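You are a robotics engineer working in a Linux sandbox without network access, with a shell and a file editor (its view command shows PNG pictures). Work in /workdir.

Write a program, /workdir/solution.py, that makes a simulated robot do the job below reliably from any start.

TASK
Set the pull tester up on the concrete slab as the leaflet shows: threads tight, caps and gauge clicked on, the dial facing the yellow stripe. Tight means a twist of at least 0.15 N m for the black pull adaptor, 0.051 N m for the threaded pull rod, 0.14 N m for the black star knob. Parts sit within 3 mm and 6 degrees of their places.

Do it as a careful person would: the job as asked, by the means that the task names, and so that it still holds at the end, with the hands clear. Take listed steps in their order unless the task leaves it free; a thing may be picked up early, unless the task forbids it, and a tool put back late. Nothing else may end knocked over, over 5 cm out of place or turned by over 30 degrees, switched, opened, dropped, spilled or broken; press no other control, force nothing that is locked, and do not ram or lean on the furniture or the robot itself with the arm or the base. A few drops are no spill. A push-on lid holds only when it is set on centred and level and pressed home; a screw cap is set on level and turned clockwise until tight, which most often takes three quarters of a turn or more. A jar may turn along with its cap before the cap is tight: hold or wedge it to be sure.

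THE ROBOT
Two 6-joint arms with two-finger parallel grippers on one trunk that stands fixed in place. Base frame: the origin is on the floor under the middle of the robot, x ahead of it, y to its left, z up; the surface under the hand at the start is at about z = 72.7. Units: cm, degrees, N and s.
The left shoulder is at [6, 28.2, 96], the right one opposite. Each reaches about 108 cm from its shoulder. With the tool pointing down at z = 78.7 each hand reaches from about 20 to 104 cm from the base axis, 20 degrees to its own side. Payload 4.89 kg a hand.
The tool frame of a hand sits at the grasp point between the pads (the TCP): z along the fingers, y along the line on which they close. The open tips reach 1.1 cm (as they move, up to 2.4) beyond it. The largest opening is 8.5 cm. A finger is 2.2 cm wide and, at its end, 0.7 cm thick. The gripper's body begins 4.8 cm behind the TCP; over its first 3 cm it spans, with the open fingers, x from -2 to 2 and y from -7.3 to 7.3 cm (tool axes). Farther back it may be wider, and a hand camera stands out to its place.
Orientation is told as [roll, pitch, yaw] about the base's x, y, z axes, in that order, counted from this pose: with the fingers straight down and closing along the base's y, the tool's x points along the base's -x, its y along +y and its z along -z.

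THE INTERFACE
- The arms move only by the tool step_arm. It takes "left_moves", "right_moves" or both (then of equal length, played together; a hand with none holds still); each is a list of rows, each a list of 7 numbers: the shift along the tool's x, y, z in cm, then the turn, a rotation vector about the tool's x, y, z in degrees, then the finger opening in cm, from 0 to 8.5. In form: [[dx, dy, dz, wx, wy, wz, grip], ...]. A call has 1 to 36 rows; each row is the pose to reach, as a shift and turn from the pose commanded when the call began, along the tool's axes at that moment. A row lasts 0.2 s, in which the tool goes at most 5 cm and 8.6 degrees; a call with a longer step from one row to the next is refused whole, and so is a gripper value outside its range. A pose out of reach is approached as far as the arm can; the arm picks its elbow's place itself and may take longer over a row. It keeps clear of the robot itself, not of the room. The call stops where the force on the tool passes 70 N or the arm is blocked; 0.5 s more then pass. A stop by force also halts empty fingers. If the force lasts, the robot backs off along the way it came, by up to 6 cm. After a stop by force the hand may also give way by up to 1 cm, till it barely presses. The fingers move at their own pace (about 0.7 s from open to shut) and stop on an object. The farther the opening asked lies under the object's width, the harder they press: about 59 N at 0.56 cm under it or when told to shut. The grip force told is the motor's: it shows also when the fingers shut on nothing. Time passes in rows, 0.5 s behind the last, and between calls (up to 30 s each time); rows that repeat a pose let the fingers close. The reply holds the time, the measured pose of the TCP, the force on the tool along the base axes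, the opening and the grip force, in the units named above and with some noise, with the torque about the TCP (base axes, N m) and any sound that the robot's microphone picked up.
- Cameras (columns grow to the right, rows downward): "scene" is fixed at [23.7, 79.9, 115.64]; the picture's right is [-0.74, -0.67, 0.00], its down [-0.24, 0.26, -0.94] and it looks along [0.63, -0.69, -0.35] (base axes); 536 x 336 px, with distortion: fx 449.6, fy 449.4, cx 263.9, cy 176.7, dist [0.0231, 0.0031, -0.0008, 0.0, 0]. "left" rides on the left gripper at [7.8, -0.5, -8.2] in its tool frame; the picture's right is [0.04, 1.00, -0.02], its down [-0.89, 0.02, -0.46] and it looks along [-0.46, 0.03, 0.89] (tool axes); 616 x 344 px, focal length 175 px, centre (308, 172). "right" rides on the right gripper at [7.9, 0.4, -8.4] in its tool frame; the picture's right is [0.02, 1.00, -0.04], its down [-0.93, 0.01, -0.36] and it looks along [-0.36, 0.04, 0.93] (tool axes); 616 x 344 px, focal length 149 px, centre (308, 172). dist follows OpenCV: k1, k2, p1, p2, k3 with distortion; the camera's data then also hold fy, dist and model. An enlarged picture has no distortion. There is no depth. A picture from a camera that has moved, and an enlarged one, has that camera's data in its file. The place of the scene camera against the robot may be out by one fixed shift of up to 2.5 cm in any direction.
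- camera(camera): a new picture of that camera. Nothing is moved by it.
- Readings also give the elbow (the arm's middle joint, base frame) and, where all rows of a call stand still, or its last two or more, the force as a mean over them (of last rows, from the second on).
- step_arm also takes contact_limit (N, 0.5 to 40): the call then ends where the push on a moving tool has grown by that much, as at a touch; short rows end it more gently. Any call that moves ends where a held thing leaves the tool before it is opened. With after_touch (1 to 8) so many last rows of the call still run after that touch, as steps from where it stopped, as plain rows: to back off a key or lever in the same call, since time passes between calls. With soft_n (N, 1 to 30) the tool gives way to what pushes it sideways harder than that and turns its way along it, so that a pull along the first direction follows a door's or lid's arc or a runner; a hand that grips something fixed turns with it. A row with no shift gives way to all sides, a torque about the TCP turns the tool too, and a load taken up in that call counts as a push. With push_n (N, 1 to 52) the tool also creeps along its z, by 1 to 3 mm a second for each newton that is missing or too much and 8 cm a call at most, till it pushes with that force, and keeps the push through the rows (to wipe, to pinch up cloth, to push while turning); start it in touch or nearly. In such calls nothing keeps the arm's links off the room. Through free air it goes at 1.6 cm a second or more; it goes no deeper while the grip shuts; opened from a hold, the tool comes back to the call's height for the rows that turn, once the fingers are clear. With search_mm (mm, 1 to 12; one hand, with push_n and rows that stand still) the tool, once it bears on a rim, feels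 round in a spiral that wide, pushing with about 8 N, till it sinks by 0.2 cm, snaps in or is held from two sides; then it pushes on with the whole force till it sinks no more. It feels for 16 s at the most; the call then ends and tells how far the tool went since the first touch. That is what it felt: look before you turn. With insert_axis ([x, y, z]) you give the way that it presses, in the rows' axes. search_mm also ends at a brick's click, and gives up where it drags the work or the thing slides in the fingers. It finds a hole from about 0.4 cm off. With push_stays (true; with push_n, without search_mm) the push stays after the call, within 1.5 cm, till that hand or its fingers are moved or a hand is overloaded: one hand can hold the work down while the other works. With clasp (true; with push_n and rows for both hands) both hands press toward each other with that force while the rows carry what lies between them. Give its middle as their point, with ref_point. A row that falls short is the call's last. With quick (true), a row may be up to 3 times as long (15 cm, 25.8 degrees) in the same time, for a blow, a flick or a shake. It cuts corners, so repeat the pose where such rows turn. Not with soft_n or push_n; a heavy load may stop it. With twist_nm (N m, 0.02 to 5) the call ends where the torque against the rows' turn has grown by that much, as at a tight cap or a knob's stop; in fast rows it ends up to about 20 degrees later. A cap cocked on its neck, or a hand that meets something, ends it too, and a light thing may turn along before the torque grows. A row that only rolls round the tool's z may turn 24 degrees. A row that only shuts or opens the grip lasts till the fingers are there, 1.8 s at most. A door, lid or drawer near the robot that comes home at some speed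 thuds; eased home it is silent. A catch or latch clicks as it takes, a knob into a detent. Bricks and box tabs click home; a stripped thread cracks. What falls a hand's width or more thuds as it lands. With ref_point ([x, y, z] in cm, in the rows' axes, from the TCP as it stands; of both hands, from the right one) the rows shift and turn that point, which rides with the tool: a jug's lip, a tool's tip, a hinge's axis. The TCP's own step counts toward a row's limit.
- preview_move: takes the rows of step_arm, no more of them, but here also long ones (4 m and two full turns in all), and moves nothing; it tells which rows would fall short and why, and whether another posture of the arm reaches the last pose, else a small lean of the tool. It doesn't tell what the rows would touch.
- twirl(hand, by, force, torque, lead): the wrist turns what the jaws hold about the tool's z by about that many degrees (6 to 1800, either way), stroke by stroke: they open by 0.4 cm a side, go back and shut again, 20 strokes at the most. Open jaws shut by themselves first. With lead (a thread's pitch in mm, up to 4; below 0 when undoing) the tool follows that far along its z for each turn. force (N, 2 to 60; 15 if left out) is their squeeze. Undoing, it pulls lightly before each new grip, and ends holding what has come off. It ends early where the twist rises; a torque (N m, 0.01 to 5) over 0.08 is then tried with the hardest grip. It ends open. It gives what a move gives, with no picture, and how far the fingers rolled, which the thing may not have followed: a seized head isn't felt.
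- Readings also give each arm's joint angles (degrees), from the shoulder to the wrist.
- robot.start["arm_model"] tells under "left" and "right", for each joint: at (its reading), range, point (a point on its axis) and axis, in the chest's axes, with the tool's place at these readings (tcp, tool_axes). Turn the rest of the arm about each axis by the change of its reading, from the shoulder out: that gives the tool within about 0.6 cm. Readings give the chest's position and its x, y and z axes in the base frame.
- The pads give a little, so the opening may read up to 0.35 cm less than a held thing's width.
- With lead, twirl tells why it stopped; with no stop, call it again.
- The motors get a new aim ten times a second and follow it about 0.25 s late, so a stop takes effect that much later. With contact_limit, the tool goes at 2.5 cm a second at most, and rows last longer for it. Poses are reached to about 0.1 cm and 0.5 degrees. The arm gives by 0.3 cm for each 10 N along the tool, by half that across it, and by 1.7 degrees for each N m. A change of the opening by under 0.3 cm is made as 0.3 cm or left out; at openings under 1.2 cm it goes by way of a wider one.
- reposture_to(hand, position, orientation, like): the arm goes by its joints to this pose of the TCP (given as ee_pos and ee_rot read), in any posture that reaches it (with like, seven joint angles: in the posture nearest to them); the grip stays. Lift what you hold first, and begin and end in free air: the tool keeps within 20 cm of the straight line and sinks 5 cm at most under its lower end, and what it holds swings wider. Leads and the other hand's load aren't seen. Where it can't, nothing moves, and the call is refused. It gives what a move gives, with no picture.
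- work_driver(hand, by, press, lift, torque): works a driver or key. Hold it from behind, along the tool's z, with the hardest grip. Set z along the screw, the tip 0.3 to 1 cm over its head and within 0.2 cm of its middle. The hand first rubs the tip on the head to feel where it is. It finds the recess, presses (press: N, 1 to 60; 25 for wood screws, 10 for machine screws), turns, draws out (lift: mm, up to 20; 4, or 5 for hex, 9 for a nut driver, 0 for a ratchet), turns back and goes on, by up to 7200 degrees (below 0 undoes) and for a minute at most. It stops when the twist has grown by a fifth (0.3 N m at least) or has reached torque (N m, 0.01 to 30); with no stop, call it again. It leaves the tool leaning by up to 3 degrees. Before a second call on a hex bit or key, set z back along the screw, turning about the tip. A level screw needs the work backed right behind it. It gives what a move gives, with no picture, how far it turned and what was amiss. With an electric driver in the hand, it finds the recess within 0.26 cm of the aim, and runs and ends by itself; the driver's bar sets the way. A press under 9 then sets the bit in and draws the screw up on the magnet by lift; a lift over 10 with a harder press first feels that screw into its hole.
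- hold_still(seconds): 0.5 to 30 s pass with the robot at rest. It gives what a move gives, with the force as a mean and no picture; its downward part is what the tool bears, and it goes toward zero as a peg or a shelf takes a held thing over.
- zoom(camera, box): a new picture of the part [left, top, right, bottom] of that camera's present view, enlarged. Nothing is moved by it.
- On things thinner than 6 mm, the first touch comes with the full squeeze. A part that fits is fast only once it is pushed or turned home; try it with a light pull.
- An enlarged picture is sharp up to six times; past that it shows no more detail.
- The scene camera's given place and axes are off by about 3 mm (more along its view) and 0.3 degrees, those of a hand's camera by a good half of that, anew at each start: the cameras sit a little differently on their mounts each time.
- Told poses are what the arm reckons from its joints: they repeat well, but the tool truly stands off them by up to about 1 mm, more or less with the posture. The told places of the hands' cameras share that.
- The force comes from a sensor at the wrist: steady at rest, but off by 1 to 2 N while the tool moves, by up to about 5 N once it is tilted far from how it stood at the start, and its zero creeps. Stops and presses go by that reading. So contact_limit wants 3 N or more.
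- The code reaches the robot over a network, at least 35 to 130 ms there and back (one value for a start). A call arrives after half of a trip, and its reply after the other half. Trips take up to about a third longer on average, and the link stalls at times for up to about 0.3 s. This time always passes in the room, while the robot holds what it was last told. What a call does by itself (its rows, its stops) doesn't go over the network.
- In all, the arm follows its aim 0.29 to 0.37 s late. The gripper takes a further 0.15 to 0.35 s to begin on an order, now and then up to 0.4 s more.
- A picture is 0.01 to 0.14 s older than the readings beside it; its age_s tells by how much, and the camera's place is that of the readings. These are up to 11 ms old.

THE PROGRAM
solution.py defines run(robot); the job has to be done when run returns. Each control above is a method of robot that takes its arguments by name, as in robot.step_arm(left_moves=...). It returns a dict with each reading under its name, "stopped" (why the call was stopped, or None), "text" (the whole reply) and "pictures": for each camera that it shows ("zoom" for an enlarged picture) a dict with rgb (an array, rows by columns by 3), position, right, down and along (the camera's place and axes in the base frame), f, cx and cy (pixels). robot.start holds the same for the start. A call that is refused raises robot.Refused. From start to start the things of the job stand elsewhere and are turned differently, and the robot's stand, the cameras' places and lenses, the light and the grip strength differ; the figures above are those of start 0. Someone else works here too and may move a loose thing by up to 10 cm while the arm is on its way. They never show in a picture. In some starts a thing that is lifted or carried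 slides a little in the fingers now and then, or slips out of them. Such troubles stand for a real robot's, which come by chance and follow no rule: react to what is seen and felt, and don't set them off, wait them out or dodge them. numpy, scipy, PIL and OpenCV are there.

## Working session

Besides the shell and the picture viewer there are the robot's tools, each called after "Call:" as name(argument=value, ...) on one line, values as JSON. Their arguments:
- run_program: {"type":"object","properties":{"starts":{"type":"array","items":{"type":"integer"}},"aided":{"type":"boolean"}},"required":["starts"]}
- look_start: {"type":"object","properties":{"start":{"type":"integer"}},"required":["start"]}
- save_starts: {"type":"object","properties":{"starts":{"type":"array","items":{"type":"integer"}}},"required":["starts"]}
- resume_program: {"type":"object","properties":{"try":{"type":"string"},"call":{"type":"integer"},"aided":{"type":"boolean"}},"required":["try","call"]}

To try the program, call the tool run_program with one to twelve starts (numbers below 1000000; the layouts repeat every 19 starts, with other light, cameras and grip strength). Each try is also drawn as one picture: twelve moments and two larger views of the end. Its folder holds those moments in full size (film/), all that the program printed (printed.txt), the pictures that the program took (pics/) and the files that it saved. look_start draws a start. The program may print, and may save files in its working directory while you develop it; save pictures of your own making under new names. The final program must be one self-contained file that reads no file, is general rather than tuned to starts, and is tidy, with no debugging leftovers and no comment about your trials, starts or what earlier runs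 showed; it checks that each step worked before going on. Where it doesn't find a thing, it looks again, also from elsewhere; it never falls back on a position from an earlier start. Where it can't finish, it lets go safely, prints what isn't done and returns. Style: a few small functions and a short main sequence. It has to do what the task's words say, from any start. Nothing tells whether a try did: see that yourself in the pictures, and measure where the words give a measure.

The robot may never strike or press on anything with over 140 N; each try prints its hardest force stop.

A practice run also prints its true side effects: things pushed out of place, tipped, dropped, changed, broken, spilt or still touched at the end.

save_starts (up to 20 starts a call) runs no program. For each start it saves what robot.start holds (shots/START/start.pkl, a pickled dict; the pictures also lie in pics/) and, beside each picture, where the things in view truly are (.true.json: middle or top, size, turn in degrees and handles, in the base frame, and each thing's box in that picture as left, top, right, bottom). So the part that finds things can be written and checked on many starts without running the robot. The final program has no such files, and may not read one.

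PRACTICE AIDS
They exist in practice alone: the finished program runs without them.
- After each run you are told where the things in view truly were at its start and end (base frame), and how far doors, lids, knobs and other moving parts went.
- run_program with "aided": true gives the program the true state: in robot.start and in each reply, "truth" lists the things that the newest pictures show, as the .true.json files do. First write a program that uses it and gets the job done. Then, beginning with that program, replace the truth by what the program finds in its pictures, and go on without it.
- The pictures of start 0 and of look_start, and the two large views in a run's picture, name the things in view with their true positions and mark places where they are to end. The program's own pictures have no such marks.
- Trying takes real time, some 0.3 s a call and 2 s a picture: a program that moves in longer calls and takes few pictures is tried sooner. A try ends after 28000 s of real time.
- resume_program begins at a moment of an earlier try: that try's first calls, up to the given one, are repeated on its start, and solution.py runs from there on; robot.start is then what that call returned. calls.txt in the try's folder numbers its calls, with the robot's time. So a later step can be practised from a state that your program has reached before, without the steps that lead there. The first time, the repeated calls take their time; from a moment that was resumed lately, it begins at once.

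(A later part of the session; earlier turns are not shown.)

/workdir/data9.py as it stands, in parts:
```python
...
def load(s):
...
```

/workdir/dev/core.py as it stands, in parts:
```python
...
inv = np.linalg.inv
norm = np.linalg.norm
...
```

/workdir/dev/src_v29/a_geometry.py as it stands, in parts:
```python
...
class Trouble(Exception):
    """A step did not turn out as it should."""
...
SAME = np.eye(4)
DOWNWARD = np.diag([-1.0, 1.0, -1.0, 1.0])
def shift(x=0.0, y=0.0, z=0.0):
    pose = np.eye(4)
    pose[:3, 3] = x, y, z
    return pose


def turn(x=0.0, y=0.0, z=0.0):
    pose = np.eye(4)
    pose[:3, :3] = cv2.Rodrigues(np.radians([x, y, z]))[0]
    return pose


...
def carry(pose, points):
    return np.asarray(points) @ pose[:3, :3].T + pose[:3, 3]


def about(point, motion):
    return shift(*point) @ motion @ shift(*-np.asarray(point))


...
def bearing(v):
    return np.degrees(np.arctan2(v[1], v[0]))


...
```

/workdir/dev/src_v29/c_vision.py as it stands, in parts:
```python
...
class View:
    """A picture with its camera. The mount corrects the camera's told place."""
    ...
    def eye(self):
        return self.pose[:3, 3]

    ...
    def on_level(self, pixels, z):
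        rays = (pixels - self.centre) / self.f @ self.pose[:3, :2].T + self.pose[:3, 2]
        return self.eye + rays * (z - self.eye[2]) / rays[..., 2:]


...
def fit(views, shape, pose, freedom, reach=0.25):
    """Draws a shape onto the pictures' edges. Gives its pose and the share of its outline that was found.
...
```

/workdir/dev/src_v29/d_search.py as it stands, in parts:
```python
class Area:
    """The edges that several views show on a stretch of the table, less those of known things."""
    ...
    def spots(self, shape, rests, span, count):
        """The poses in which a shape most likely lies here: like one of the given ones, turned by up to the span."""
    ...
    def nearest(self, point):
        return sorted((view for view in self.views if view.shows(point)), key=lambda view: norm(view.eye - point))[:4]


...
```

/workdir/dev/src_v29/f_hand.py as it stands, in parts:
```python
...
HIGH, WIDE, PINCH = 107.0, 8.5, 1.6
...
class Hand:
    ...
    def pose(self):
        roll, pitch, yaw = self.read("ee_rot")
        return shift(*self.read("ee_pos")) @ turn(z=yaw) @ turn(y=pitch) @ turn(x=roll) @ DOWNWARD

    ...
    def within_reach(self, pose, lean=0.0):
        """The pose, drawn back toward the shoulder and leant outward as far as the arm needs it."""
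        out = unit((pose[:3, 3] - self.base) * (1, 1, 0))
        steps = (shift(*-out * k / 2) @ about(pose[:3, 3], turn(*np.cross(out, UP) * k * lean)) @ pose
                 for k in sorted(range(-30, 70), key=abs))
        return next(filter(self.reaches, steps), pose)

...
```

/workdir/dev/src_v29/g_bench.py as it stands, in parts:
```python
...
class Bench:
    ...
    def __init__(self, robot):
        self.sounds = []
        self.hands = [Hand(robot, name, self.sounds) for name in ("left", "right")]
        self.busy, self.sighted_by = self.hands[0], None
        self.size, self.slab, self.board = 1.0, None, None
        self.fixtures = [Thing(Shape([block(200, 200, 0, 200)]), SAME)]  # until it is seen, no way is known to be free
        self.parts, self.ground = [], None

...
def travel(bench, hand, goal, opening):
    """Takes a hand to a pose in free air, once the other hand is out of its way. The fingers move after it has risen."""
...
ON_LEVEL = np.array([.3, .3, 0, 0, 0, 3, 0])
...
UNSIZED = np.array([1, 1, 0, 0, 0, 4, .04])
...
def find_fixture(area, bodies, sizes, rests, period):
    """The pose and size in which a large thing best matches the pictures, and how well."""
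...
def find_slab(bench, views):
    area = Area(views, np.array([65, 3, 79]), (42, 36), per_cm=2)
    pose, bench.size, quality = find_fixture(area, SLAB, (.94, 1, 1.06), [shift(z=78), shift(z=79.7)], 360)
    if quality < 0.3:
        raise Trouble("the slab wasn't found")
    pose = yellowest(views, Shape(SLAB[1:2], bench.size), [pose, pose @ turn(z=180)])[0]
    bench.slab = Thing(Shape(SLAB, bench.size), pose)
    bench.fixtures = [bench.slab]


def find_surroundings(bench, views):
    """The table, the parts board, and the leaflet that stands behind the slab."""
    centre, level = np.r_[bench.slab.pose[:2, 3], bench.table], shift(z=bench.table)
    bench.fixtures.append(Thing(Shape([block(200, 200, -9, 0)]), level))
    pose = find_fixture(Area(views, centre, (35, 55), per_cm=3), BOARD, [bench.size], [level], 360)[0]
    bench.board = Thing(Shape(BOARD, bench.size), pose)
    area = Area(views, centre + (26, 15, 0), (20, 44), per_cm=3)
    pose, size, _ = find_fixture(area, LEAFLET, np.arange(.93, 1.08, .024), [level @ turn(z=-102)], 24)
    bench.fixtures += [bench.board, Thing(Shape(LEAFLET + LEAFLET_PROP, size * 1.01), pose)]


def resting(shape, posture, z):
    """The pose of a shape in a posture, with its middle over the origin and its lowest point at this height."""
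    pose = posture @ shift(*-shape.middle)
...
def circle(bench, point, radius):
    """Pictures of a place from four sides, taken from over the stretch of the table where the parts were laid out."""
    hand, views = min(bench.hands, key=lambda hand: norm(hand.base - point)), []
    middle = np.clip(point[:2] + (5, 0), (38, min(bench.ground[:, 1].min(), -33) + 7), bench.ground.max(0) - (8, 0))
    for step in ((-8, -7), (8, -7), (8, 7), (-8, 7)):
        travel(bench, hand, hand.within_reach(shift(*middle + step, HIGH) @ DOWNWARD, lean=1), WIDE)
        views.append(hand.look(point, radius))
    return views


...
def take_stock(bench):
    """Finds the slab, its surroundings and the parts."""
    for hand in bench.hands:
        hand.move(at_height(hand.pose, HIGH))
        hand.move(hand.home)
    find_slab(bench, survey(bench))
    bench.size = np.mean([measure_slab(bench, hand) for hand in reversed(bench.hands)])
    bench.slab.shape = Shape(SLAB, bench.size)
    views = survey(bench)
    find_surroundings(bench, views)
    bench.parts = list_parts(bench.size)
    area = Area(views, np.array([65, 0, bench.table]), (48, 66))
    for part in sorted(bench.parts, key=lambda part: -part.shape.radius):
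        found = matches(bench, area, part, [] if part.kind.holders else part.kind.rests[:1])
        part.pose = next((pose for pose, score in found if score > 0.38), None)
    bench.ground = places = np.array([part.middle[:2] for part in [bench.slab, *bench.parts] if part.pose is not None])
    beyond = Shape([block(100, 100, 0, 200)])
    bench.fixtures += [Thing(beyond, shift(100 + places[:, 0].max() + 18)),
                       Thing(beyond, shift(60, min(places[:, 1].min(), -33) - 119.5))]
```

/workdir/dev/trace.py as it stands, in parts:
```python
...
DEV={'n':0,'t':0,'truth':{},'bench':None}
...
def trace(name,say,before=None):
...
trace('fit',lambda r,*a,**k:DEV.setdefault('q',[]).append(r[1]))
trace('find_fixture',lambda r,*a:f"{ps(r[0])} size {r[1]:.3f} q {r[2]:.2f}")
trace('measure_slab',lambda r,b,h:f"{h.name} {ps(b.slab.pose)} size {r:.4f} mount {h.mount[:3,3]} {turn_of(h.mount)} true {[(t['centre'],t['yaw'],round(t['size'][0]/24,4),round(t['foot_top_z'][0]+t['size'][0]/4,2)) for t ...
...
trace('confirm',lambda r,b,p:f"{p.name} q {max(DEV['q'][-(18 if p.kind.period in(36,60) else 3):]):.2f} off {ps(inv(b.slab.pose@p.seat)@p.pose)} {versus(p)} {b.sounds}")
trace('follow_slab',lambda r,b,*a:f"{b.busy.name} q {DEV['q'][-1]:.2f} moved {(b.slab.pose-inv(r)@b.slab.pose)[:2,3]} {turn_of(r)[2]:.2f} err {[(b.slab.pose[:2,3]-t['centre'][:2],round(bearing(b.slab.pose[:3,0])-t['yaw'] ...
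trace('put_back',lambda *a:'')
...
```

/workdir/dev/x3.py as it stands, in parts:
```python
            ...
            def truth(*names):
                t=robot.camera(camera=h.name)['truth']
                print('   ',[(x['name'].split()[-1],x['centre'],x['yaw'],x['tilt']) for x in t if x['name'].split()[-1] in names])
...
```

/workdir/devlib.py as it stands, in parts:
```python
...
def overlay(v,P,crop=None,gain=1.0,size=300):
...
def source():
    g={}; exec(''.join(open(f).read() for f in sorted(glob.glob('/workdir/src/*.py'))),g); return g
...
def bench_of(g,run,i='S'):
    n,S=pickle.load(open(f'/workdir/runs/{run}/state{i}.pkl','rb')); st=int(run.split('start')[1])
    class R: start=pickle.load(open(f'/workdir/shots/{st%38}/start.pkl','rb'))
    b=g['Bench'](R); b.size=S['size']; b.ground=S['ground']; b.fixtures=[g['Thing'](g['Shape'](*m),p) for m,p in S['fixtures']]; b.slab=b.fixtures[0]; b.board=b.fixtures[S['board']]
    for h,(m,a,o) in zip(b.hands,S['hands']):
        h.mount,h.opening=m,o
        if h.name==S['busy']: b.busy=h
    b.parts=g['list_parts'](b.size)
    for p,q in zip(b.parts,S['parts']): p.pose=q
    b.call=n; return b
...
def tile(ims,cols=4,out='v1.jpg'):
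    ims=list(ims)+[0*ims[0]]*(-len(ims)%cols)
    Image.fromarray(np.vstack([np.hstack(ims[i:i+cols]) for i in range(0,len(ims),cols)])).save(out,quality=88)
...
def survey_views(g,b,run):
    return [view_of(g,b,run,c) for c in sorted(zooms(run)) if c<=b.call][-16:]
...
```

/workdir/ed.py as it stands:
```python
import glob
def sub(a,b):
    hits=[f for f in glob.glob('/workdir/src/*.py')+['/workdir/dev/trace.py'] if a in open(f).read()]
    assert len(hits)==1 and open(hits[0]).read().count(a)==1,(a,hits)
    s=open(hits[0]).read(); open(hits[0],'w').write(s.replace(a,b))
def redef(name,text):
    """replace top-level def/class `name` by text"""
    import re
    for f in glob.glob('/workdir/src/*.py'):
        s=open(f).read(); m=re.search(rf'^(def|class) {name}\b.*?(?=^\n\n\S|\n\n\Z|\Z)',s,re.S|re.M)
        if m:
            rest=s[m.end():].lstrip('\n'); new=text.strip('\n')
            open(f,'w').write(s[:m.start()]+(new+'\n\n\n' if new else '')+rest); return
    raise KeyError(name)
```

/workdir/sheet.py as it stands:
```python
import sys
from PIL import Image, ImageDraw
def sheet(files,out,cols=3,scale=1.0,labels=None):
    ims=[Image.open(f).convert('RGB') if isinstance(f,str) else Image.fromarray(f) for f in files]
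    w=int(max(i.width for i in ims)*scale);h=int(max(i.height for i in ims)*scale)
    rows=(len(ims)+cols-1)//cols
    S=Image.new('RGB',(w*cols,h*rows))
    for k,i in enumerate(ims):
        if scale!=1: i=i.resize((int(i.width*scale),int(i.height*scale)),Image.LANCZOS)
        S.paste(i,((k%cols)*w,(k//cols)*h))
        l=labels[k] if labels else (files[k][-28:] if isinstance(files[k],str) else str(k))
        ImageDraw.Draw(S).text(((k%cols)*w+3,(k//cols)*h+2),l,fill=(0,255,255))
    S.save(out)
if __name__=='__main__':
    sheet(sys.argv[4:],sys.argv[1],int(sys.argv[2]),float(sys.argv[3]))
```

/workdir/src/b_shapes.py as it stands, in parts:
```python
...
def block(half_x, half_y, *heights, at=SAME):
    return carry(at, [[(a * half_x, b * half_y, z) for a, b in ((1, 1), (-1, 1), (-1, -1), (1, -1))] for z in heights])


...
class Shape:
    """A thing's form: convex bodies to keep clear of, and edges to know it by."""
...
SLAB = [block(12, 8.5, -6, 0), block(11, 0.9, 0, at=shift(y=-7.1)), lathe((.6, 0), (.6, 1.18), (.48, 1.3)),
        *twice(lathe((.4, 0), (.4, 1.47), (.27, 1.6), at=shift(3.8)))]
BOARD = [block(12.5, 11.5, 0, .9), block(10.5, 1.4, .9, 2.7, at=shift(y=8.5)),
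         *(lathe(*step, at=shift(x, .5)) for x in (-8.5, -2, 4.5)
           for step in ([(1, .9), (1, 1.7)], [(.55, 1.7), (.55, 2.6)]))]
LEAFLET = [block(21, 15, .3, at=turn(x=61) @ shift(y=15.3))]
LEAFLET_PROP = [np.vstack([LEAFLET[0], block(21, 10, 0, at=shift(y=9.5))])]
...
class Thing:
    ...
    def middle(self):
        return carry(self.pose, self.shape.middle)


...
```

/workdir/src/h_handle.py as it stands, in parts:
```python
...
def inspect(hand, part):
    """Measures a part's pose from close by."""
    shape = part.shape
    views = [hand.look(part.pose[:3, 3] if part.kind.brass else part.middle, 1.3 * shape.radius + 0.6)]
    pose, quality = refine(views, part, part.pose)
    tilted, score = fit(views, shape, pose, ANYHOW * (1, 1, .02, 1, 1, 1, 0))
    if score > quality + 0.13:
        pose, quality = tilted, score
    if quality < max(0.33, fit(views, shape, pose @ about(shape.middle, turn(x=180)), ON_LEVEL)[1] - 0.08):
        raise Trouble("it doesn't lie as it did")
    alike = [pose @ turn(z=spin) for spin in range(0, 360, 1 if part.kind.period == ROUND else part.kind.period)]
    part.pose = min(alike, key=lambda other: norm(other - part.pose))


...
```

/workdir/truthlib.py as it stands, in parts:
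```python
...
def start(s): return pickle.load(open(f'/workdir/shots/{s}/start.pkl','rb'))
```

View /workdir/v1.jpg

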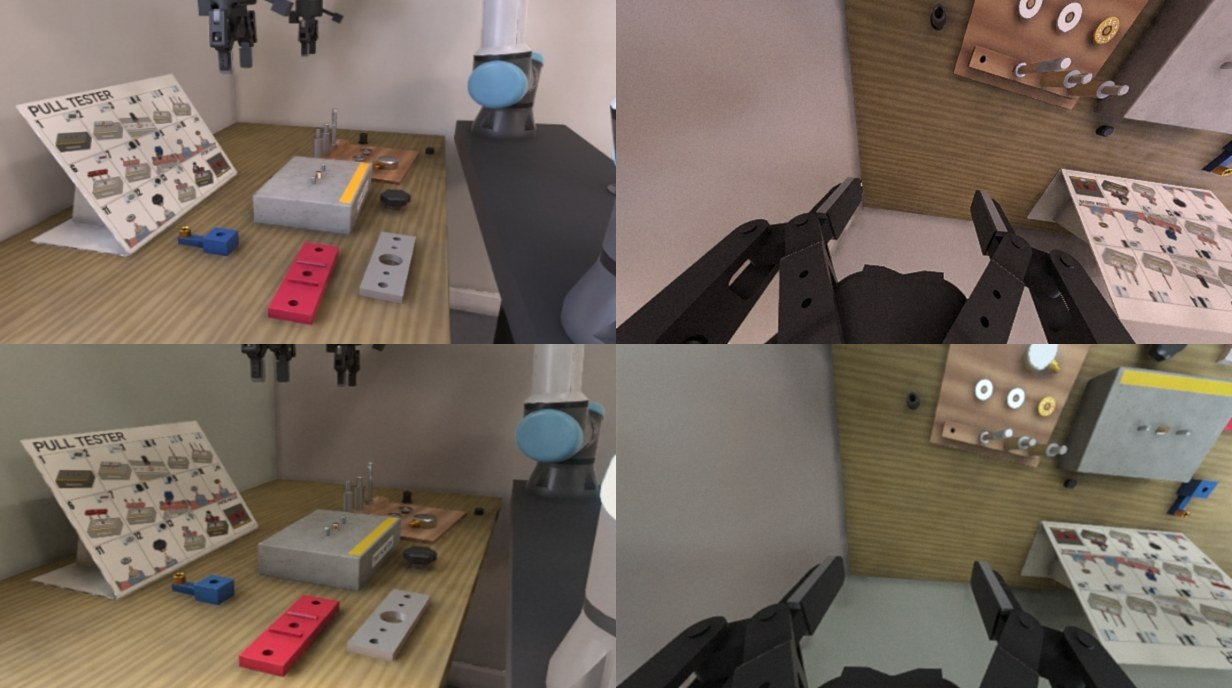

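```bash
cd /workdir && python3 - <<'E'
from devlib import *
g=source(); globals().update({k:v for k,v in g.items() if k[0]!='_'})
S=pickle.load(open('shots/31/start.pkl','rb')); v=View(S['pictures']['right'])
print(v.on_level(np.array([[229.,5],[238,90],[245,175],[300,215],[400,222]]),72.3))
S=pickle.load(open('shots/12/start.pkl','rb')); v=View(S['pictures']['right'])
print(v.on_level(np.array([[215.,5],[224,110],[232,210],[300,238],[400,244]]),72.3))
print(S['arm_model']['right'])
E
```

```text
[[ 41.098 -64.174  72.3  ]
 [ 54.608 -64.578  72.3  ]
 [ 77.179 -65.862  72.3  ]
 [ 91.429 -48.533  72.3  ]
 [ 89.979 -14.573  72.3  ]]
[[ 34.002 -63.725  72.3  ]
 [ 53.563 -64.648  72.3  ]
 [ 81.974 -66.159  72.3  ]
 [ 91.913 -45.399  72.3  ]
 [ 93.165 -12.17   72.3  ]]
{'at': [-18.02, 4.18, 0.0, 95.83, 100.05, 90.0, -18.04], 'range': [[-170.0, 170.0], [-95.0, 112.0], [0.0, 0.0], [2.0, 164.0], [-66.0, 273.0], [-170.0, 170.0], [-175.0, 175.0]], 'point': [[6.0, -42.0, 0.0], [10.27, -28.88, 0.0], [10.27, -28.88, 0.0], [9.16, -42.29, 42.39], [45.87, -54.24, 35.57], [49.8, -42.16, 35.58], [59.31, -45.26, 25.58]], 'axis': [[0.0, 0.0, 1.0], [0.3094, 0.9509, 0.0], [0.0, 0.0, 0.0], [0.3094, 0.9509, 0.0], [-0.3094, -0.9509, 0.0], [-0.9509, 0.3094, -0.0007], [0.0007, -0.0003, -1.0]], 'slides': [False, False, False, False, False, False, False], 'tcp': [59.32, -45.26, 11.38], 'tool_axes': [[-1.0, -0.0003, -0.0007], [-0.0003, 1.0, -0.0003], [0.0007, -0.0003, -1.0]]}
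```

```bash
cd /workdir && cat > t35.py <<'E'
from devlib import *
g=source(); globals().update({k:v for k,v in g.items() if k[0]!='_'})
R={int(r.split('start')[1])%19:r.split('/')[-1] for r in sorted(glob.glob('runs/02[79]_*'))}
ims=[]
for s in sorted(R):
    b=bench_of(g,R[s]); views=survey_views(g,b,R[s]); t=time.time()
    centre=np.r_[b.slab.pose[:2,3],b.table]; level=shift(z=b.table)
    line=Shape([block(25,0.01,0)])
    a=Area(views,np.r_[centre[0]+5,b.board.pose[1,3]-50,b.table],(1,32),per_cm=3)
    p=a.spots(line,[level@turn(z=-20)],40,1)[0]; p,q=fit(views[8:12],line,p,ON_LEVEL,reach=.5)
    a2=Area(views,centre+(55,-25,0),(25,1),per_cm=3)
    p2=a2.spots(line,[level@turn(z=70)],40,1)[0]; p2,q2=fit(views[10:14],line,p2,ON_LEVEL,reach=.5)
    L=b.fixtures[3].pose
    print(s,'right',p[:2,3].round(1),round(bearing(p[:3,0]),1),round(q,2),'model',(b.fixtures[5].pose[1,3]+100).round(1),'| back',p2[:2,3].round(1),round(bearing(p2[:3,0])-90,1),round(q2,2),'model',(b.fixtures[4].pose[0,3]-100).round(1),'leaflet',round(bearing(L[:3,0])+90,1),'slab to walls',carry(inv(p),centre)[1].round(1),carry(inv(p2),centre)[1].round(1),'part to wall',(carry(inv(p),np.c_[b.ground,b.ground[:,0]])[:,1].min()).round(1),round(time.time()-t,1))
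    v=views[11]; im=overlay(v,np.vstack([carry(p,line.points),carry(p2,line.points)])); ims.append(cv2.resize(im,(320,180)))
tile(ims,4)
E
python3 t35.py
```

```text
0 right [ 90.1 -57.9] 5.6 0.54 model -52.7 | back [134.9 -16.9] 5.2 0.49 model 123.5 leaflet 5.7 slab to walls 66.5 47.3 part to wall 26.4 0.1
1 right [ 62.7 -74. ] 0.0 0.52 model -65.4 | back [106.1 -33.7] 0.1 0.59 model 97.3 leaflet 1.7 slab to walls 65.6 48.4 part to wall 28.1 0.1
2 right [ 72.4 -58.8] -2.9 0.37 model -59.6 | back [100.1 -14.8] 1.5 0.15 model 103.5 leaflet 1.3 slab to walls 69.2 32.0 part to wall 17.7 0.1
3 right [ 64.5 -57.4] -1.0 0.77 model -52.5 | back [ 92.7 -17.2] -1.4 0.17 model 97.3 leaflet -0.6 slab to walls 65.5 33.9 part to wall 28.4 0.1
4 right [ 69.6 -63.2] 4.9 0.39 model -52.5 | back [ 98.2 -19.2] -9.3 0.22 model 115.3 leaflet 4.4 slab to walls 69.1 36.8 part to wall 31.3 0.1
5 right [ 74.2 -56.7] 2.1 0.77 model -57.3 | back [118.8 -16.1] 2.2 0.48 model 106.1 leaflet 2.1 slab to walls 66.0 48.6 part to wall 19.4 0.1
6 right [ 70.7 -61.7] 6.3 0.45 model -62.0 | back [116.1 -20.8] 0.8 0.0 model 95.3 leaflet 5.3 slab to walls 66.3 49.6 part to wall 19.8 0.1
7 right [ 68.  -58.2] 0.5 0.64 model -58.6 | back [106.7 -17.8] 0.3 0.56 model 88.0 leaflet -2.6 slab to walls 65.4 43.2 part to wall 19.2 0.1
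8 right [ 76.5 -65.7] -0.8 0.6 model -65.2 | back [122.5 -25.3] 2.5 0.0 model 113.0 leaflet 1.3 slab to walls 65.7 49.8 part to wall 20.1 0.1
9 right [ 89.1 -61.8] -0.1 0.32 model -65.7 | back [130.9 -18.9] -1.4 0.41 model 116.1 leaflet -3.8 slab to walls 67.8 47.3 part to wall 15.6 0.1
10 right [ 78.5 -53.1] 4.7 0.52 model -55.2 | back [122.7  -9.6] 4.3 0.55 model 116.7 leaflet -1.7 slab to walls 68.7 47.2 part to wall 18.9 0.1
11 right [ 48.6 -55.7] 1.3 0.63 model -56.0 | back [ 76.3 -15.9] -0.1 0.28 model 89.6 leaflet -1.6 slab to walls 65.2 32.7 part to wall 19.5 0.1
12 right [ 50.9 -64.4] -2.6 0.72 model -66.7 | back [ 92. -24.] -2.4 0.46 model 78.3 leaflet -2.7 slab to walls 65.5 46.8 part to wall 16.8 0.1
13 right [ 81.2 -60.6] -2.0 0.47 model -60.5 | back [123.  -18.1] -1.6 0.48 model 119.6 leaflet -7.3 slab to walls 67.5 47.4 part to wall 19.4 0.1
14 right [ 66.6 -75.2] 0.4 0.35 model -78.0 | back [ 93.1 -34.3] -1.9 0.16 model 97.2 leaflet -11.2 slab to walls 66.2 32.1 part to wall 16.7 0.1
15 right [ 80.1 -70.2] -3.0 0.48 model -71.8 | back [121.2 -28.8] -2.9 0.57 model 107.9 leaflet -15.4 slab to walls 66.3 47.3 part to wall 16.9 0.1
16 right [ 70.6 -60.1] 2.5 0.61 model -55.8 | back [ 98.  -15.6] -1.9 0.29 model 102.9 leaflet -9.5 slab to walls 70.4 32.9 part to wall 24.8 0.1
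17 right [ 67.4 -56.4] 0.5 0.36 model -60.4 | back [105.2 -14.1] 4.2 0.22 model 81.4 leaflet 4.8 slab to walls 67.7 40.8 part to wall 15.6 0.1
18 right [ 64.8 -60.1] 4.4 0.34 model -52.5 | back [104.9 -19.8] 4.3 0.26 model 85.3 leaflet 7.9 slab to walls 65.4 42.7 part to wall 30.9 0.1
```

View /workdir/v1.jpg

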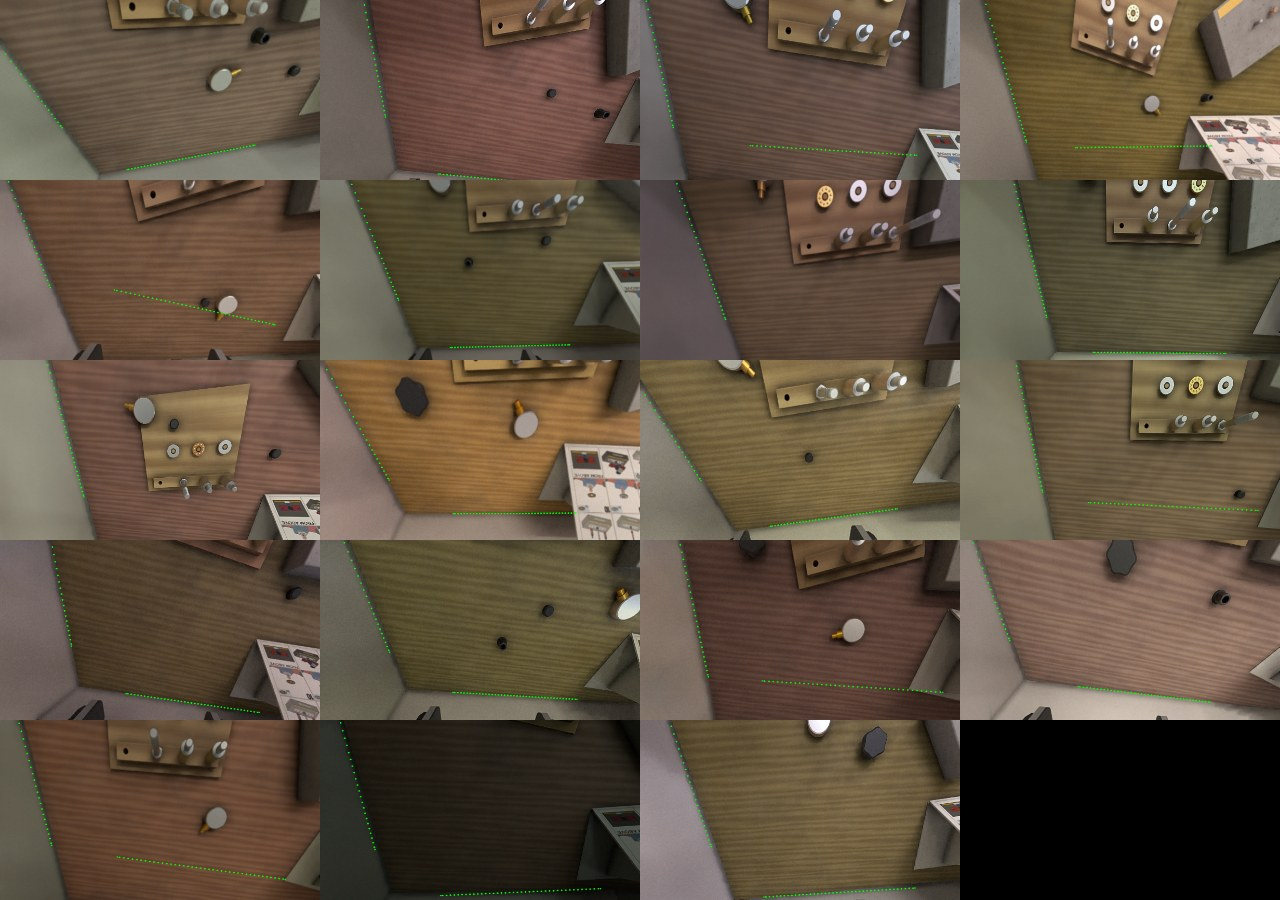

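```bash
cd /workdir && python3 - <<'E'
from ed import *
sub('''LEAFLET = [''','''WALL_FOOT, WALL = [block(25, .01, 0)], [block(200, 100, 0, 200, at=shift(y=-99))]
LEAFLET = [''')
sub("self.size, self.slab, self.board = 1.0, None, None","self.size, self.slab, self.board, self.wall = 1.0, None, None, None")
redef('find_surroundings','''
def find_surroundings(bench, views):
    """The table, the parts board, the leaflet that stands behind the slab, and the wall beyond the board."""
    centre, level = np.r_[bench.slab.pose[:2, 3], bench.table], shift(z=bench.table)
    bench.fixtures.append(Thing(Shape([block(200, 200, -9, 0)]), level))
    pose = find_fixture(Area(views, centre, (35, 55), per_cm=3), BOARD, [bench.size], [level], 360)[0]
    bench.board = Thing(Shape(BOARD, bench.size), pose)
    area = Area(views, np.array([centre[0] + 5, pose[1, 3] - 50, bench.table]), (1, 32), per_cm=3)
    bench.wall = Thing(Shape(WALL), find_fixture(area, WALL_FOOT, [1], [level @ turn(z=-20)], 40)[0])
    area = Area(views, centre + (26, 15, 0), (20, 44), per_cm=3)
    pose, size, _ = find_fixture(area, LEAFLET, np.arange(.93, 1.08, .024), [level @ turn(z=-102)], 24)
    bench.fixtures += [bench.board, Thing(Shape(LEAFLET + LEAFLET_PROP, size * 1.01), pose), bench.wall]
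''')
sub('''    middle = np.clip(point[:2] + (5, 0), (38, min(bench.ground[:, 1].min(), -33) + 7), bench.ground.max(0) - (8, 0))
    for step in ((-8, -7), (8, -7), (8, 7), (-8, 7)):
        travel(bench, hand, hand.within_reach(shift(*middle + step, HIGH) @ DOWNWARD, lean=1), WIDE)
''','''    middle = np.r_[np.clip(point[:2] + (5, 0), (38, -np.inf), bench.ground.max(0) - (8, 0)), HIGH]
    middle[1] += max(0, 28 - carry(inv(bench.wall.pose), middle)[1])
    for step in ((-8, -7, 0), (8, -7, 0), (8, 7, 0), (-8, 7, 0)):
        travel(bench, hand, hand.within_reach(shift(*middle + step) @ DOWNWARD, lean=1), WIDE)
''')
sub('''    bench.ground = places = np.array([part.middle[:2] for part in [bench.slab, *bench.parts] if part.pose is not None])
    beyond = Shape([block(100, 100, 0, 200)])
    bench.fixtures += [Thing(beyond, shift(100 + places[:, 0].max() + 18)),
                       Thing(beyond, shift(60, min(places[:, 1].min(), -33) - 119.5))]
''','''    bench.ground = np.array([part.middle[:2] for part in [bench.slab, *bench.parts] if part.pose is not None])
    bench.fixtures.append(Thing(Shape(WALL), shift(bench.ground[:, 0].max() + 19) @ turn(z=90)))
''')
sub("b.board=b.fixtures[S['board']]\n        for h","b.board=b.fixtures[S['board']]; b.wall=b.fixtures[4]\n        for h")
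E
cat > t36.py <<'E'
from devlib import *
g=source(); globals().update({k:v for k,v in g.items() if k[0]!='_'})
R={int(r.split('start')[1])%19:r.split('/')[-1] for r in sorted(glob.glob('runs/02[79]_*'))}
W={}
for s in sorted(R):
    b=bench_of(g,R[s]); views=survey_views(g,b,R[s]); b.fixtures=b.fixtures[:1]
    find_surroundings(b,views); p=b.wall.pose; W[s]=(R[s],p)
    print(s,p[:2,3].round(1),round(bearing(p[:3,0]),1),carry(inv(p),b.slab.pose[:3,3])[1].round(1))
pickle.dump(W,open('walls.pkl','wb'))
E
python3 t36.py
```

```text
0 [ 90.1 -57.9] 5.4 66.5
1 [ 62.7 -74. ] -0.2 65.6
2 [ 72.4 -59.1] -1.8 69.7
3 [ 64.5 -57.4] -0.9 65.5
4 [ 69.6 -63.2] 4.8 69.1
5 [ 74.2 -56.7] 2.1 66.1
6 [ 70.7 -61.7] 6.5 66.3
7 [ 68.  -58.2] 0.5 65.4
8 [ 76.5 -65.7] -0.8 65.7
9 [ 89.1 -61.8] -0.3 67.7
10 [ 78.5 -53.2] 4.6 68.8
11 [ 48.6 -55.7] 1.3 65.2
12 [ 50.9 -64.4] -2.5 65.5
13 [ 81.2 -60.6] -2.1 67.6
14 [ 66.6 -75.2] 0.4 66.2
15 [ 80.1 -70.1] -2.8 66.3
16 [ 70.6 -60.1] 2.4 70.4
17 [ 67.4 -56.5] 0.9 67.8
18 [ 64.8 -60. ] 4.7 65.3
```

```bash
cd /workdir && for i in 1 2 3; do for f in runs/02[6-9]_*/log.txt; do grep find_fixture $f | sed -n ${i}p | awk '{print $NF}'; done | sort | tr '\n' ' '; echo; done; grep -h "follow_slab" runs/02[79]_*/log.txt | awk '{print $7}' | sort | head -30 | tr '\n' ' '; echo;  grep -h "matches.*px6 " runs/02[79]_*/log.txt | sed -E 's/.*\] ([a-z ]+) px6 q ([-0-9.]+).*/\2 \1/' | sort | head -20 | tr '\n' ';'; echo; grep -h "inspect" runs/02[79]_*/log.txt | sed -E 's/.*\] ([a-z ]+) q \[([-0-9. ]+)\].*/\2 \1/' | sort | head -40 | tr '\n' ';'
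```

```text
0.48 0.51 0.54 0.54 0.55 0.56 0.58 0.59 0.59 0.59 0.60 0.60 0.60 0.60 0.61 0.61 0.61 0.61 0.62 0.63 0.63 0.63 0.64 0.65 0.65 0.65 0.65 0.66 0.66 0.67 0.67 0.68 0.68 0.68 0.69 0.69 0.69 0.71 
0.39 0.41 0.42 0.44 0.45 0.45 0.45 0.46 0.46 0.48 0.49 0.49 0.49 0.49 0.49 0.49 0.49 0.50 0.50 0.50 0.50 0.50 0.51 0.51 0.52 0.52 0.52 0.52 0.53 0.53 0.53 0.53 0.54 0.54 0.56 0.56 0.58 0.58 
0.37 0.43 0.69 0.73 0.80 0.81 0.82 0.83 0.83 0.85 0.86 0.86 0.87 0.87 0.87 0.87 0.88 0.88 0.89 0.89 0.90 0.90 0.90 0.90 0.90 0.91 0.91 0.91 0.91 0.91 0.91 0.92 0.92 0.92 0.92 0.95 0.95 0.96 
0.11 0.11 0.11 0.11 0.12 0.12 0.12 0.12 0.12 0.13 0.13 0.14 0.14 0.15 0.19 0.21 0.25 0.26 0.26 0.26 0.27 0.27 0.28 0.28 0.28 0.29 0.31 0.32 0.33 0.36 
-0.05 cap;0.41 adaptor;0.43 adaptor;0.43 pull rod;0.44 adaptor;0.44 pull rod;0.45 adaptor;0.45 gauge;0.46 adaptor;0.46 leg;0.48 adaptor;0.48 adaptor;0.48 gauge;0.48 leg;0.49 adaptor;0.49 gauge;0.49 gauge;0.49 leg;0.49 pull rod;0.50 adaptor;
  inspect !! it doesn't lie as it did [135] fits [0.12 0.13 0.13];  inspect !! it doesn't lie as it did [330] fits [0.07 0.07 0.08];  inspect !! it doesn't lie as it did [361] fits [0.01 0.02 0.01];  inspect !! it doesn't lie as it did [361] fits [0.03 0.03 0.03];  inspect !! it doesn't lie as it did [434] fits [0.12 0.13 0.1 ];  inspect !! it doesn't lie as it did [635] fits [0.04 0.04 0.05];0.36 0.41 0.25 pull rod;0.37 0.45 0.23 pull rod;0.45 0.49 0.31 pull rod;0.46 0.5  0.17 star knob;0.46 0.5  0.29 pull rod;0.46 0.52 0.29 pull rod;0.46 0.53 0.28 pull rod;0.46 0.53 0.38 load cell;0.48 0.52 0.31 pull rod;0.49 0.52 0.49 foot plate;0.51 0.51 0.3  pull rod;0.51 0.52 0.27 pull rod;0.51 0.52 0.3  pull rod;0.51 0.52 0.3  pull rod;0.52 0.54 0.3  leg;0.52 0.54 0.52 foot plate;0.52 0.56 0.33 pull rod;0.52 0.56 0.56 foot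 plate;0.53 0.54 0.36 leg;0.53 0.55 0.29 pull rod;0.53 0.56 0.33 pull rod;0.54 0.55 0.32 pull rod;0.54 0.58 0.32 pull rod;0.55 0.55 0.34 pull rod;0.55 0.56 0.29 bridge;0.56 0.57 0.12 gauge;0.56 0.57 0.37 leg;0.56 0.58 0.17 star knob;0.56 0.59 0.33 pull rod;0.56 0.6  0.29 pull rod;0.56 0.62 0.1  gauge;0.56 0.63 0.43 load cell;0.57 0.59 0.33 pull rod;0.57 0.59 0.38 leg;
```

```bash
cd /workdir && for f in runs/02[6-9]_*/log.txt; do echo $f $(grep find_fixture $f | sed -n 3p); done | awk '$NF<0.8' ; grep -H "follow_slab" runs/02[79]_*/log.txt | awk '$8<0.4 && $6!~/cpu=[1-9]/' | cut -c6-150; python3 - <<'E'
import pickle,glob
for f in sorted(glob.glob('/workdir/runs/02[6-9]_*/truth.pkl')):
    T=pickle.load(open(f,'rb')); L=[l for l in open(f.replace('truth.pkl','log.txt')) if 'find_fixture' in l][2].split()
    if 'leaflet' in T and float(L[-1])<.8: print(f[14:26],T['leaflet'][0]['centre'],T['leaflet'][0]['yaw'],T['leaflet'][0]['size'])
E
```

```text
runs/026_start15/log.txt find_fixture [108 t=139 cpu=1.4] [97.07 25.55 73.25] yaw -104.9 tilt 0.0 size 0.944 q 0.37
runs/027_start1/log.txt find_fixture [104 t=131 cpu=1.4] [69.02 15.46 72.58] yaw -88.3 tilt 0.0 size 1.056 q 0.73
runs/028_start20/log.txt find_fixture [110 t=141 cpu=1.3] [69.04 15.18 72.77] yaw -88.3 tilt 0.0 size 1.044 q 0.69
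runs/029_start34/log.txt find_fixture [113 t=150 cpu=1.3] [97.75 25.42 73.34] yaw -105.4 tilt 0.0 size 0.962 q 0.43
027_start10/log.txt:  follow_slab [545 t=1077 cpu=1.8] left q 0.21 moved [0.03 0.02] -0.06 err [(([0.02, 0.02]), (0.4))]
027_start11/log.txt:  follow_slab [362 t=780 cpu=1.4] left q 0.26 moved [ 0.07 -0.07] -0.03 err [(([ 0.04, -0.16]), (-0.6))]
027_start11/log.txt:  follow_slab [406 t=864 cpu=1.3] left q 0.25 moved [ 0.03 -0.09] -0.03 err [(([ 0.02, -0.17]), (-0.6))]
027_start11/log.txt:  follow_slab [561 t=1108 cpu=1.4] left q 0.31 moved [ 0.03 -0.05] -0.03 err [(([ 0.02, -0.15]), (-0.7))]
027_start11/log.txt:  follow_slab [658 t=1281 cpu=1.5] left q 0.29 moved [-0.01  0.  ] -0.00 err [(([ 0.01, -0.15]), (-0.7))]
027_start13/log.txt:  follow_slab [153 t=230 cpu=0.5] left q 0.28 moved [0.02 0.06] 0.04 err [(([-0.07,  0.04]), (0.2))]
027_start13/log.txt:  follow_slab [577 t=1101 cpu=1.7] left q 0.15 moved [-0.07 -0.07] 0.19 err [(([-0.09,  0.02]), (0.1))]
027_start16/log.txt:  follow_slab [335 t=756 cpu=0.2] right q 0.36 moved [0.02 0.01] 0.01 err [(([ 0.09, -0.02]), (-0.5))]
027_start17/log.txt:  follow_slab [192 t=394 cpu=0.1] left q 0.38 moved [-0.02  0.06] -0.18 err [(([-0.1 ,  0.07]), (-0.3))]
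027_start17/log.txt:  follow_slab [504 t=1026 cpu=1.8] left q 0.14 moved [-0.07 -0.01] -0.04 err [(([-0.06,  0.1 ]), (-0.1))]
027_start17/log.txt:  follow_slab [723 t=1562 cpu=2.0] left q 0.13 moved [-0.06 -0.  ] 0.36 err [(([-0.08,  0.12]), (-0.4))]
027_start17/log.txt:  follow_slab [762 t=1609 cpu=2.1] left q 0.11 moved [0.01 0.01] 0.21 err [(([-0.08,  0.11]), (-0.4))]
027_start17/log.txt:  follow_slab [803 t=1658 cpu=2.0] left q 0.12 moved [-0.02  0.02] 0.16 err [(([-0.08,  0.12]), (-0.4))]
027_start17/log.txt:  follow_slab [844 t=1708 cpu=2.0] left q 0.11 moved [0.02 0.01] 0.22 err [(([-0.08,  0.11]), (-0.4))]
027_start17/log.txt:  follow_slab [884 t=1757 cpu=2.2] left q 0.12 moved [-0.02  0.03] 0.23 err [(([-0.09,  0.12]), (-0.4))]
027_start17/log.txt:  follow_slab [925 t=1808 cpu=2.1] left q 0.12 moved [0.01 0.03] 0.30 err [(([-0.08,  0.11]), (-0.4))]
027_start17/log.txt:  follow_slab [964 t=1854 cpu=2.0] left q 0.11 moved [0.01 0.  ] 0.28 err [(([-0.09,  0.1 ]), (-0.4))]
027_start4/log.txt:  follow_slab [312 t=702 cpu=0.2] right q 0.38 moved [-0.05 -0.06] -0.12 err [(([-0.11, -0.02]), (0.7))]
027_start7/log.txt:  follow_slab [487 t=949 cpu=1.7] left q 0.13 moved [0.04 0.07] 0.18 err [(([-0.02,  0.17]), (0.2))]
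027_start7/log.txt:  follow_slab [646 t=1333 cpu=2.2] left q 0.19 moved [-0.    0.07] 0.33 err [(([-0.02,  0.17]), (0.1))]
029_start27/log.txt:  follow_slab [375 t=799 cpu=1.3] left q 0.27 moved [ 0.02 -0.01] 0.17 err [(([0.09, 0.07]), (0.1))]
029_start28/log.txt:  follow_slab [651 t=1451 cpu=1.9] left q 0.12 moved [0.02 0.  ] 0.03 err [(([-0.08, -0.16]), (-0.0))]
029_start31/log.txt:  follow_slab [376 t=848 cpu=1.3] left q 0.26 moved [-0.02  0.13] 0.04 err [(([-0.04,  0.02]), (0.4))]
029_start31/log.txt:  follow_slab [417 t=908 cpu=1.3] left q 0.26 moved [-0.03  0.13] 0.05 err [(([-0.04,  0.01]), (0.3))]
029_start31/log.txt:  follow_slab [455 t=966 cpu=1.3] left q 0.27 moved [-0.02  0.15] 0.03 err [(([-0.04,  0.02]), (0.3))]
029_start34/log.txt:  follow_slab [341 t=769 cpu=1.4] right q 0.12 moved [0.07 0.03] -0.07 err [(([0.11, 0.07]), (-0.1))]
029_start36/log.txt:  follow_slab [548 t=1110 cpu=1.8] left q 0.11 moved [0.06 0.13] -0.06 err [(([-0.03,  0.08]), (-0.2))]
029_start37/log.txt:  follow_slab [447 t=877 cpu=1.5] left q 0.32 moved [-0.01  0.01] 0.01 err [(([-0.04, -0.02]), (0.1))]
029_start37/log.txt:  follow_slab [590 t=1136 cpu=1.9] left q 0.14 moved [-0.07  0.04] -0.06 err [(([-0.03, -0.04]), (0.2))]
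029_start38/log.txt:  follow_slab [149 t=253 cpu=0.5] left q 0.36 moved [-0.03 -0.02] -0.03 err [(([-0.08,  0.01]), (-0.6))]
029_start38/log.txt:  follow_slab [526 t=1117 cpu=1.5] left q 0.28 moved [ 0.   -0.01] -0.05 err [(([ 0.01, -0.06]), (-0.5))]
029_start40/log.txt:  follow_slab [303 t=702 cpu=0.8] left q 0.33 moved [-0.06  0.1 ] 0.06 err [(([-0.03, -0.03]), (0.4))]
029_start43/log.txt:  follow_slab [125 t=193 cpu=0.6] left q 0.28 moved [0.05 0.14] -0.02 err [(([0.08, 0.23]), (0.3))]
026_start15/ [105.6, 23.4, 85.9] -109.0 [40.5, 18.6, 25.6]
027_start1/t [78.1, 13.2, 85.1] -88.0 [39.5, 18.1, 24.9]
028_start20/ [78.1, 13.2, 85.1] -88.0 [39.5, 18.1, 24.9]
029_start34/ [105.6, 23.4, 85.9] -109.0 [40.5, 18.6, 25.6]
```

```bash
cd /workdir && python3 - <<'E'
from ed import *
sub("[level @ turn(z=-102)], 24)","[level @ turn(z=-118)], 56)")
redef('find_fixture','''
def find_fixture(area, bodies, sizes, rests, span):
    """The pose and size in which a large thing best matches the pictures."""
    found = [(SAME, 1, 0)]
    for size, rest in product(sizes, rests):
        shape = Shape(bodies, size)
        for pose in area.spots(shape, [rest], span, 2):
            views = area.nearest(pose[:3, 3])
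            if views:
                pose, quality = fit(views, shape, pose, UNSIZED + np.eye(7)[2] * (len(rests) > 1), reach=0.8)
                grown = norm(pose[:3, 0])
                found.append((pose @ np.diag([1 / grown] * 3 + [1]), size * grown, quality))
    pose, size, quality = best_of(found)
    if quality < 0.2:
        raise Trouble("the slab, the parts board, the leaflet or the table's end isn't in sight")
    return pose, size
''')
sub('''    pose, bench.size, quality = find_fixture(area, SLAB, (.94, 1, 1.06), [shift(z=78), shift(z=79.7)], 360)
    if quality < 0.3:
        raise Trouble("the slab wasn't found")
''','''    pose, bench.size = find_fixture(area, SLAB, (.94, 1, 1.06), [shift(z=78), shift(z=79.7)], 360)
''')
sub("pose, size, _ = find_fixture(area, LEAFLET","pose, size = find_fixture(area, LEAFLET")
sub('''size {r[1]:.3f} q {r[2]:.2f}")''','''size {r[1]:.3f} q {DEV['best']:.2f}")
trace('best_of',lambda r,*a:DEV.update(best=r[-1]))''')
sub('''{b.busy.name} q {DEV['q'][-1]:.2f} moved''','''{b.busy.name} q {DEV['best']:.2f} moved''')
sub('''    if score > quality + 0.13:
        pose, quality = tilted, score
    if quality < max(0.33, fit(views, shape, pose @ about(shape.middle, turn(x=180)), ON_LEVEL)[1] - 0.08):
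''','''    if score > quality + 0.13:
        pose = tilted
    overturned = fit(views, shape, pose @ about(shape.middle, turn(x=180)), ON_LEVEL)[1]
    if max(quality, score) < max(0.33, overturned - 0.08):
''')
E
cat > t36.py <<'E'
from devlib import *
g=source(); Q=[]; bo=g['best_of']
def best_of(f): r=bo(f); Q.append(round(float(r[-1]),2)); return r
g['best_of']=best_of
globals().update({k:v for k,v in g.items() if k[0]!='_'})
R={int(r.split('start')[1])%19:r.split('/')[-1] for r in sorted(glob.glob('runs/02[79]_*'))}
W={}
for s in sorted(R):
    b=bench_of(g,R[s]); views=survey_views(g,b,R[s]); b.fixtures=b.fixtures[:1]
    find_surroundings(b,views); p=b.wall.pose; L=b.fixtures[3]; W[s]=(R[s],[(t.shape.bodies,t.pose) for t in b.fixtures])
    T=pickle.load(open(f'runs/{R[s]}/truth.pkl','rb'))['leaflet'][0]
    print(s,Q[-3:],round(bearing(L.pose[:3,0])),T['yaw'],(L.middle-T['centre']).round(1))
pickle.dump(W,open('walls.pkl','wb'))
E
python3 t36.py
```

```text
0 [0.39, 0.57, 0.88] -84 -84.0 [ 0.2 -0.1 -0.1]
1 [0.54, 0.5, 0.73] -88 -88.0 [1.  2.6 1.7]
2 [0.5, 0.49, 0.92] -89 -89.0 [-0.   0.1  0.1]
3 [0.49, 0.76, 0.87] -91 -91.0 [0.  0.  0.2]
4 [0.42, 0.39, 0.87] -86 -86.0 [-0.6 -1.4 -0.9]
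5 [0.51, 0.77, 0.85] -88 -88.0 [0.1 0.1 0.2]
6 [0.44, 0.44, 0.91] -85 -85.0 [-0.  -0.   0.2]
7 [0.56, 0.63, 0.81] -93 -93.0 [-0.   0.   0.4]
8 [0.52, 0.6, 0.97] -89 -89.0 [0.2 0.  0.3]
9 [0.41, 0.32, 0.8] -94 -94.0 [-0.1 -0.   0.3]
10 [0.48, 0.49, 0.91] -92 -92.0 [ 0.1 -0.1  0.2]
11 [0.56, 0.63, 0.86] -92 -91.0 [ 0.1 -0.2  0. ]
12 [0.5, 0.78, 0.89] -93 -93.0 [ 0.  -0.1  0.2]
13 [0.49, 0.49, 0.92] -97 -97.0 [-0.   0.   0.3]
14 [0.51, 0.34, 0.9] -101 -101.0 [-0.1  0.1  0.2]
15 [0.49, 0.46, 0.92] -109 -109.0 [ 0.2 -0.1  0.1]
16 [0.45, 0.59, 0.87] -100 -100.0 [-0.1 -0.1  0.1]
17 [0.49, 0.37, 0.87] -85 -85.0 [0.1 0.1 0.2]
18 [0.53, 0.36, 0.82] -82 -82.0 [-0.  -0.   0.1]
```

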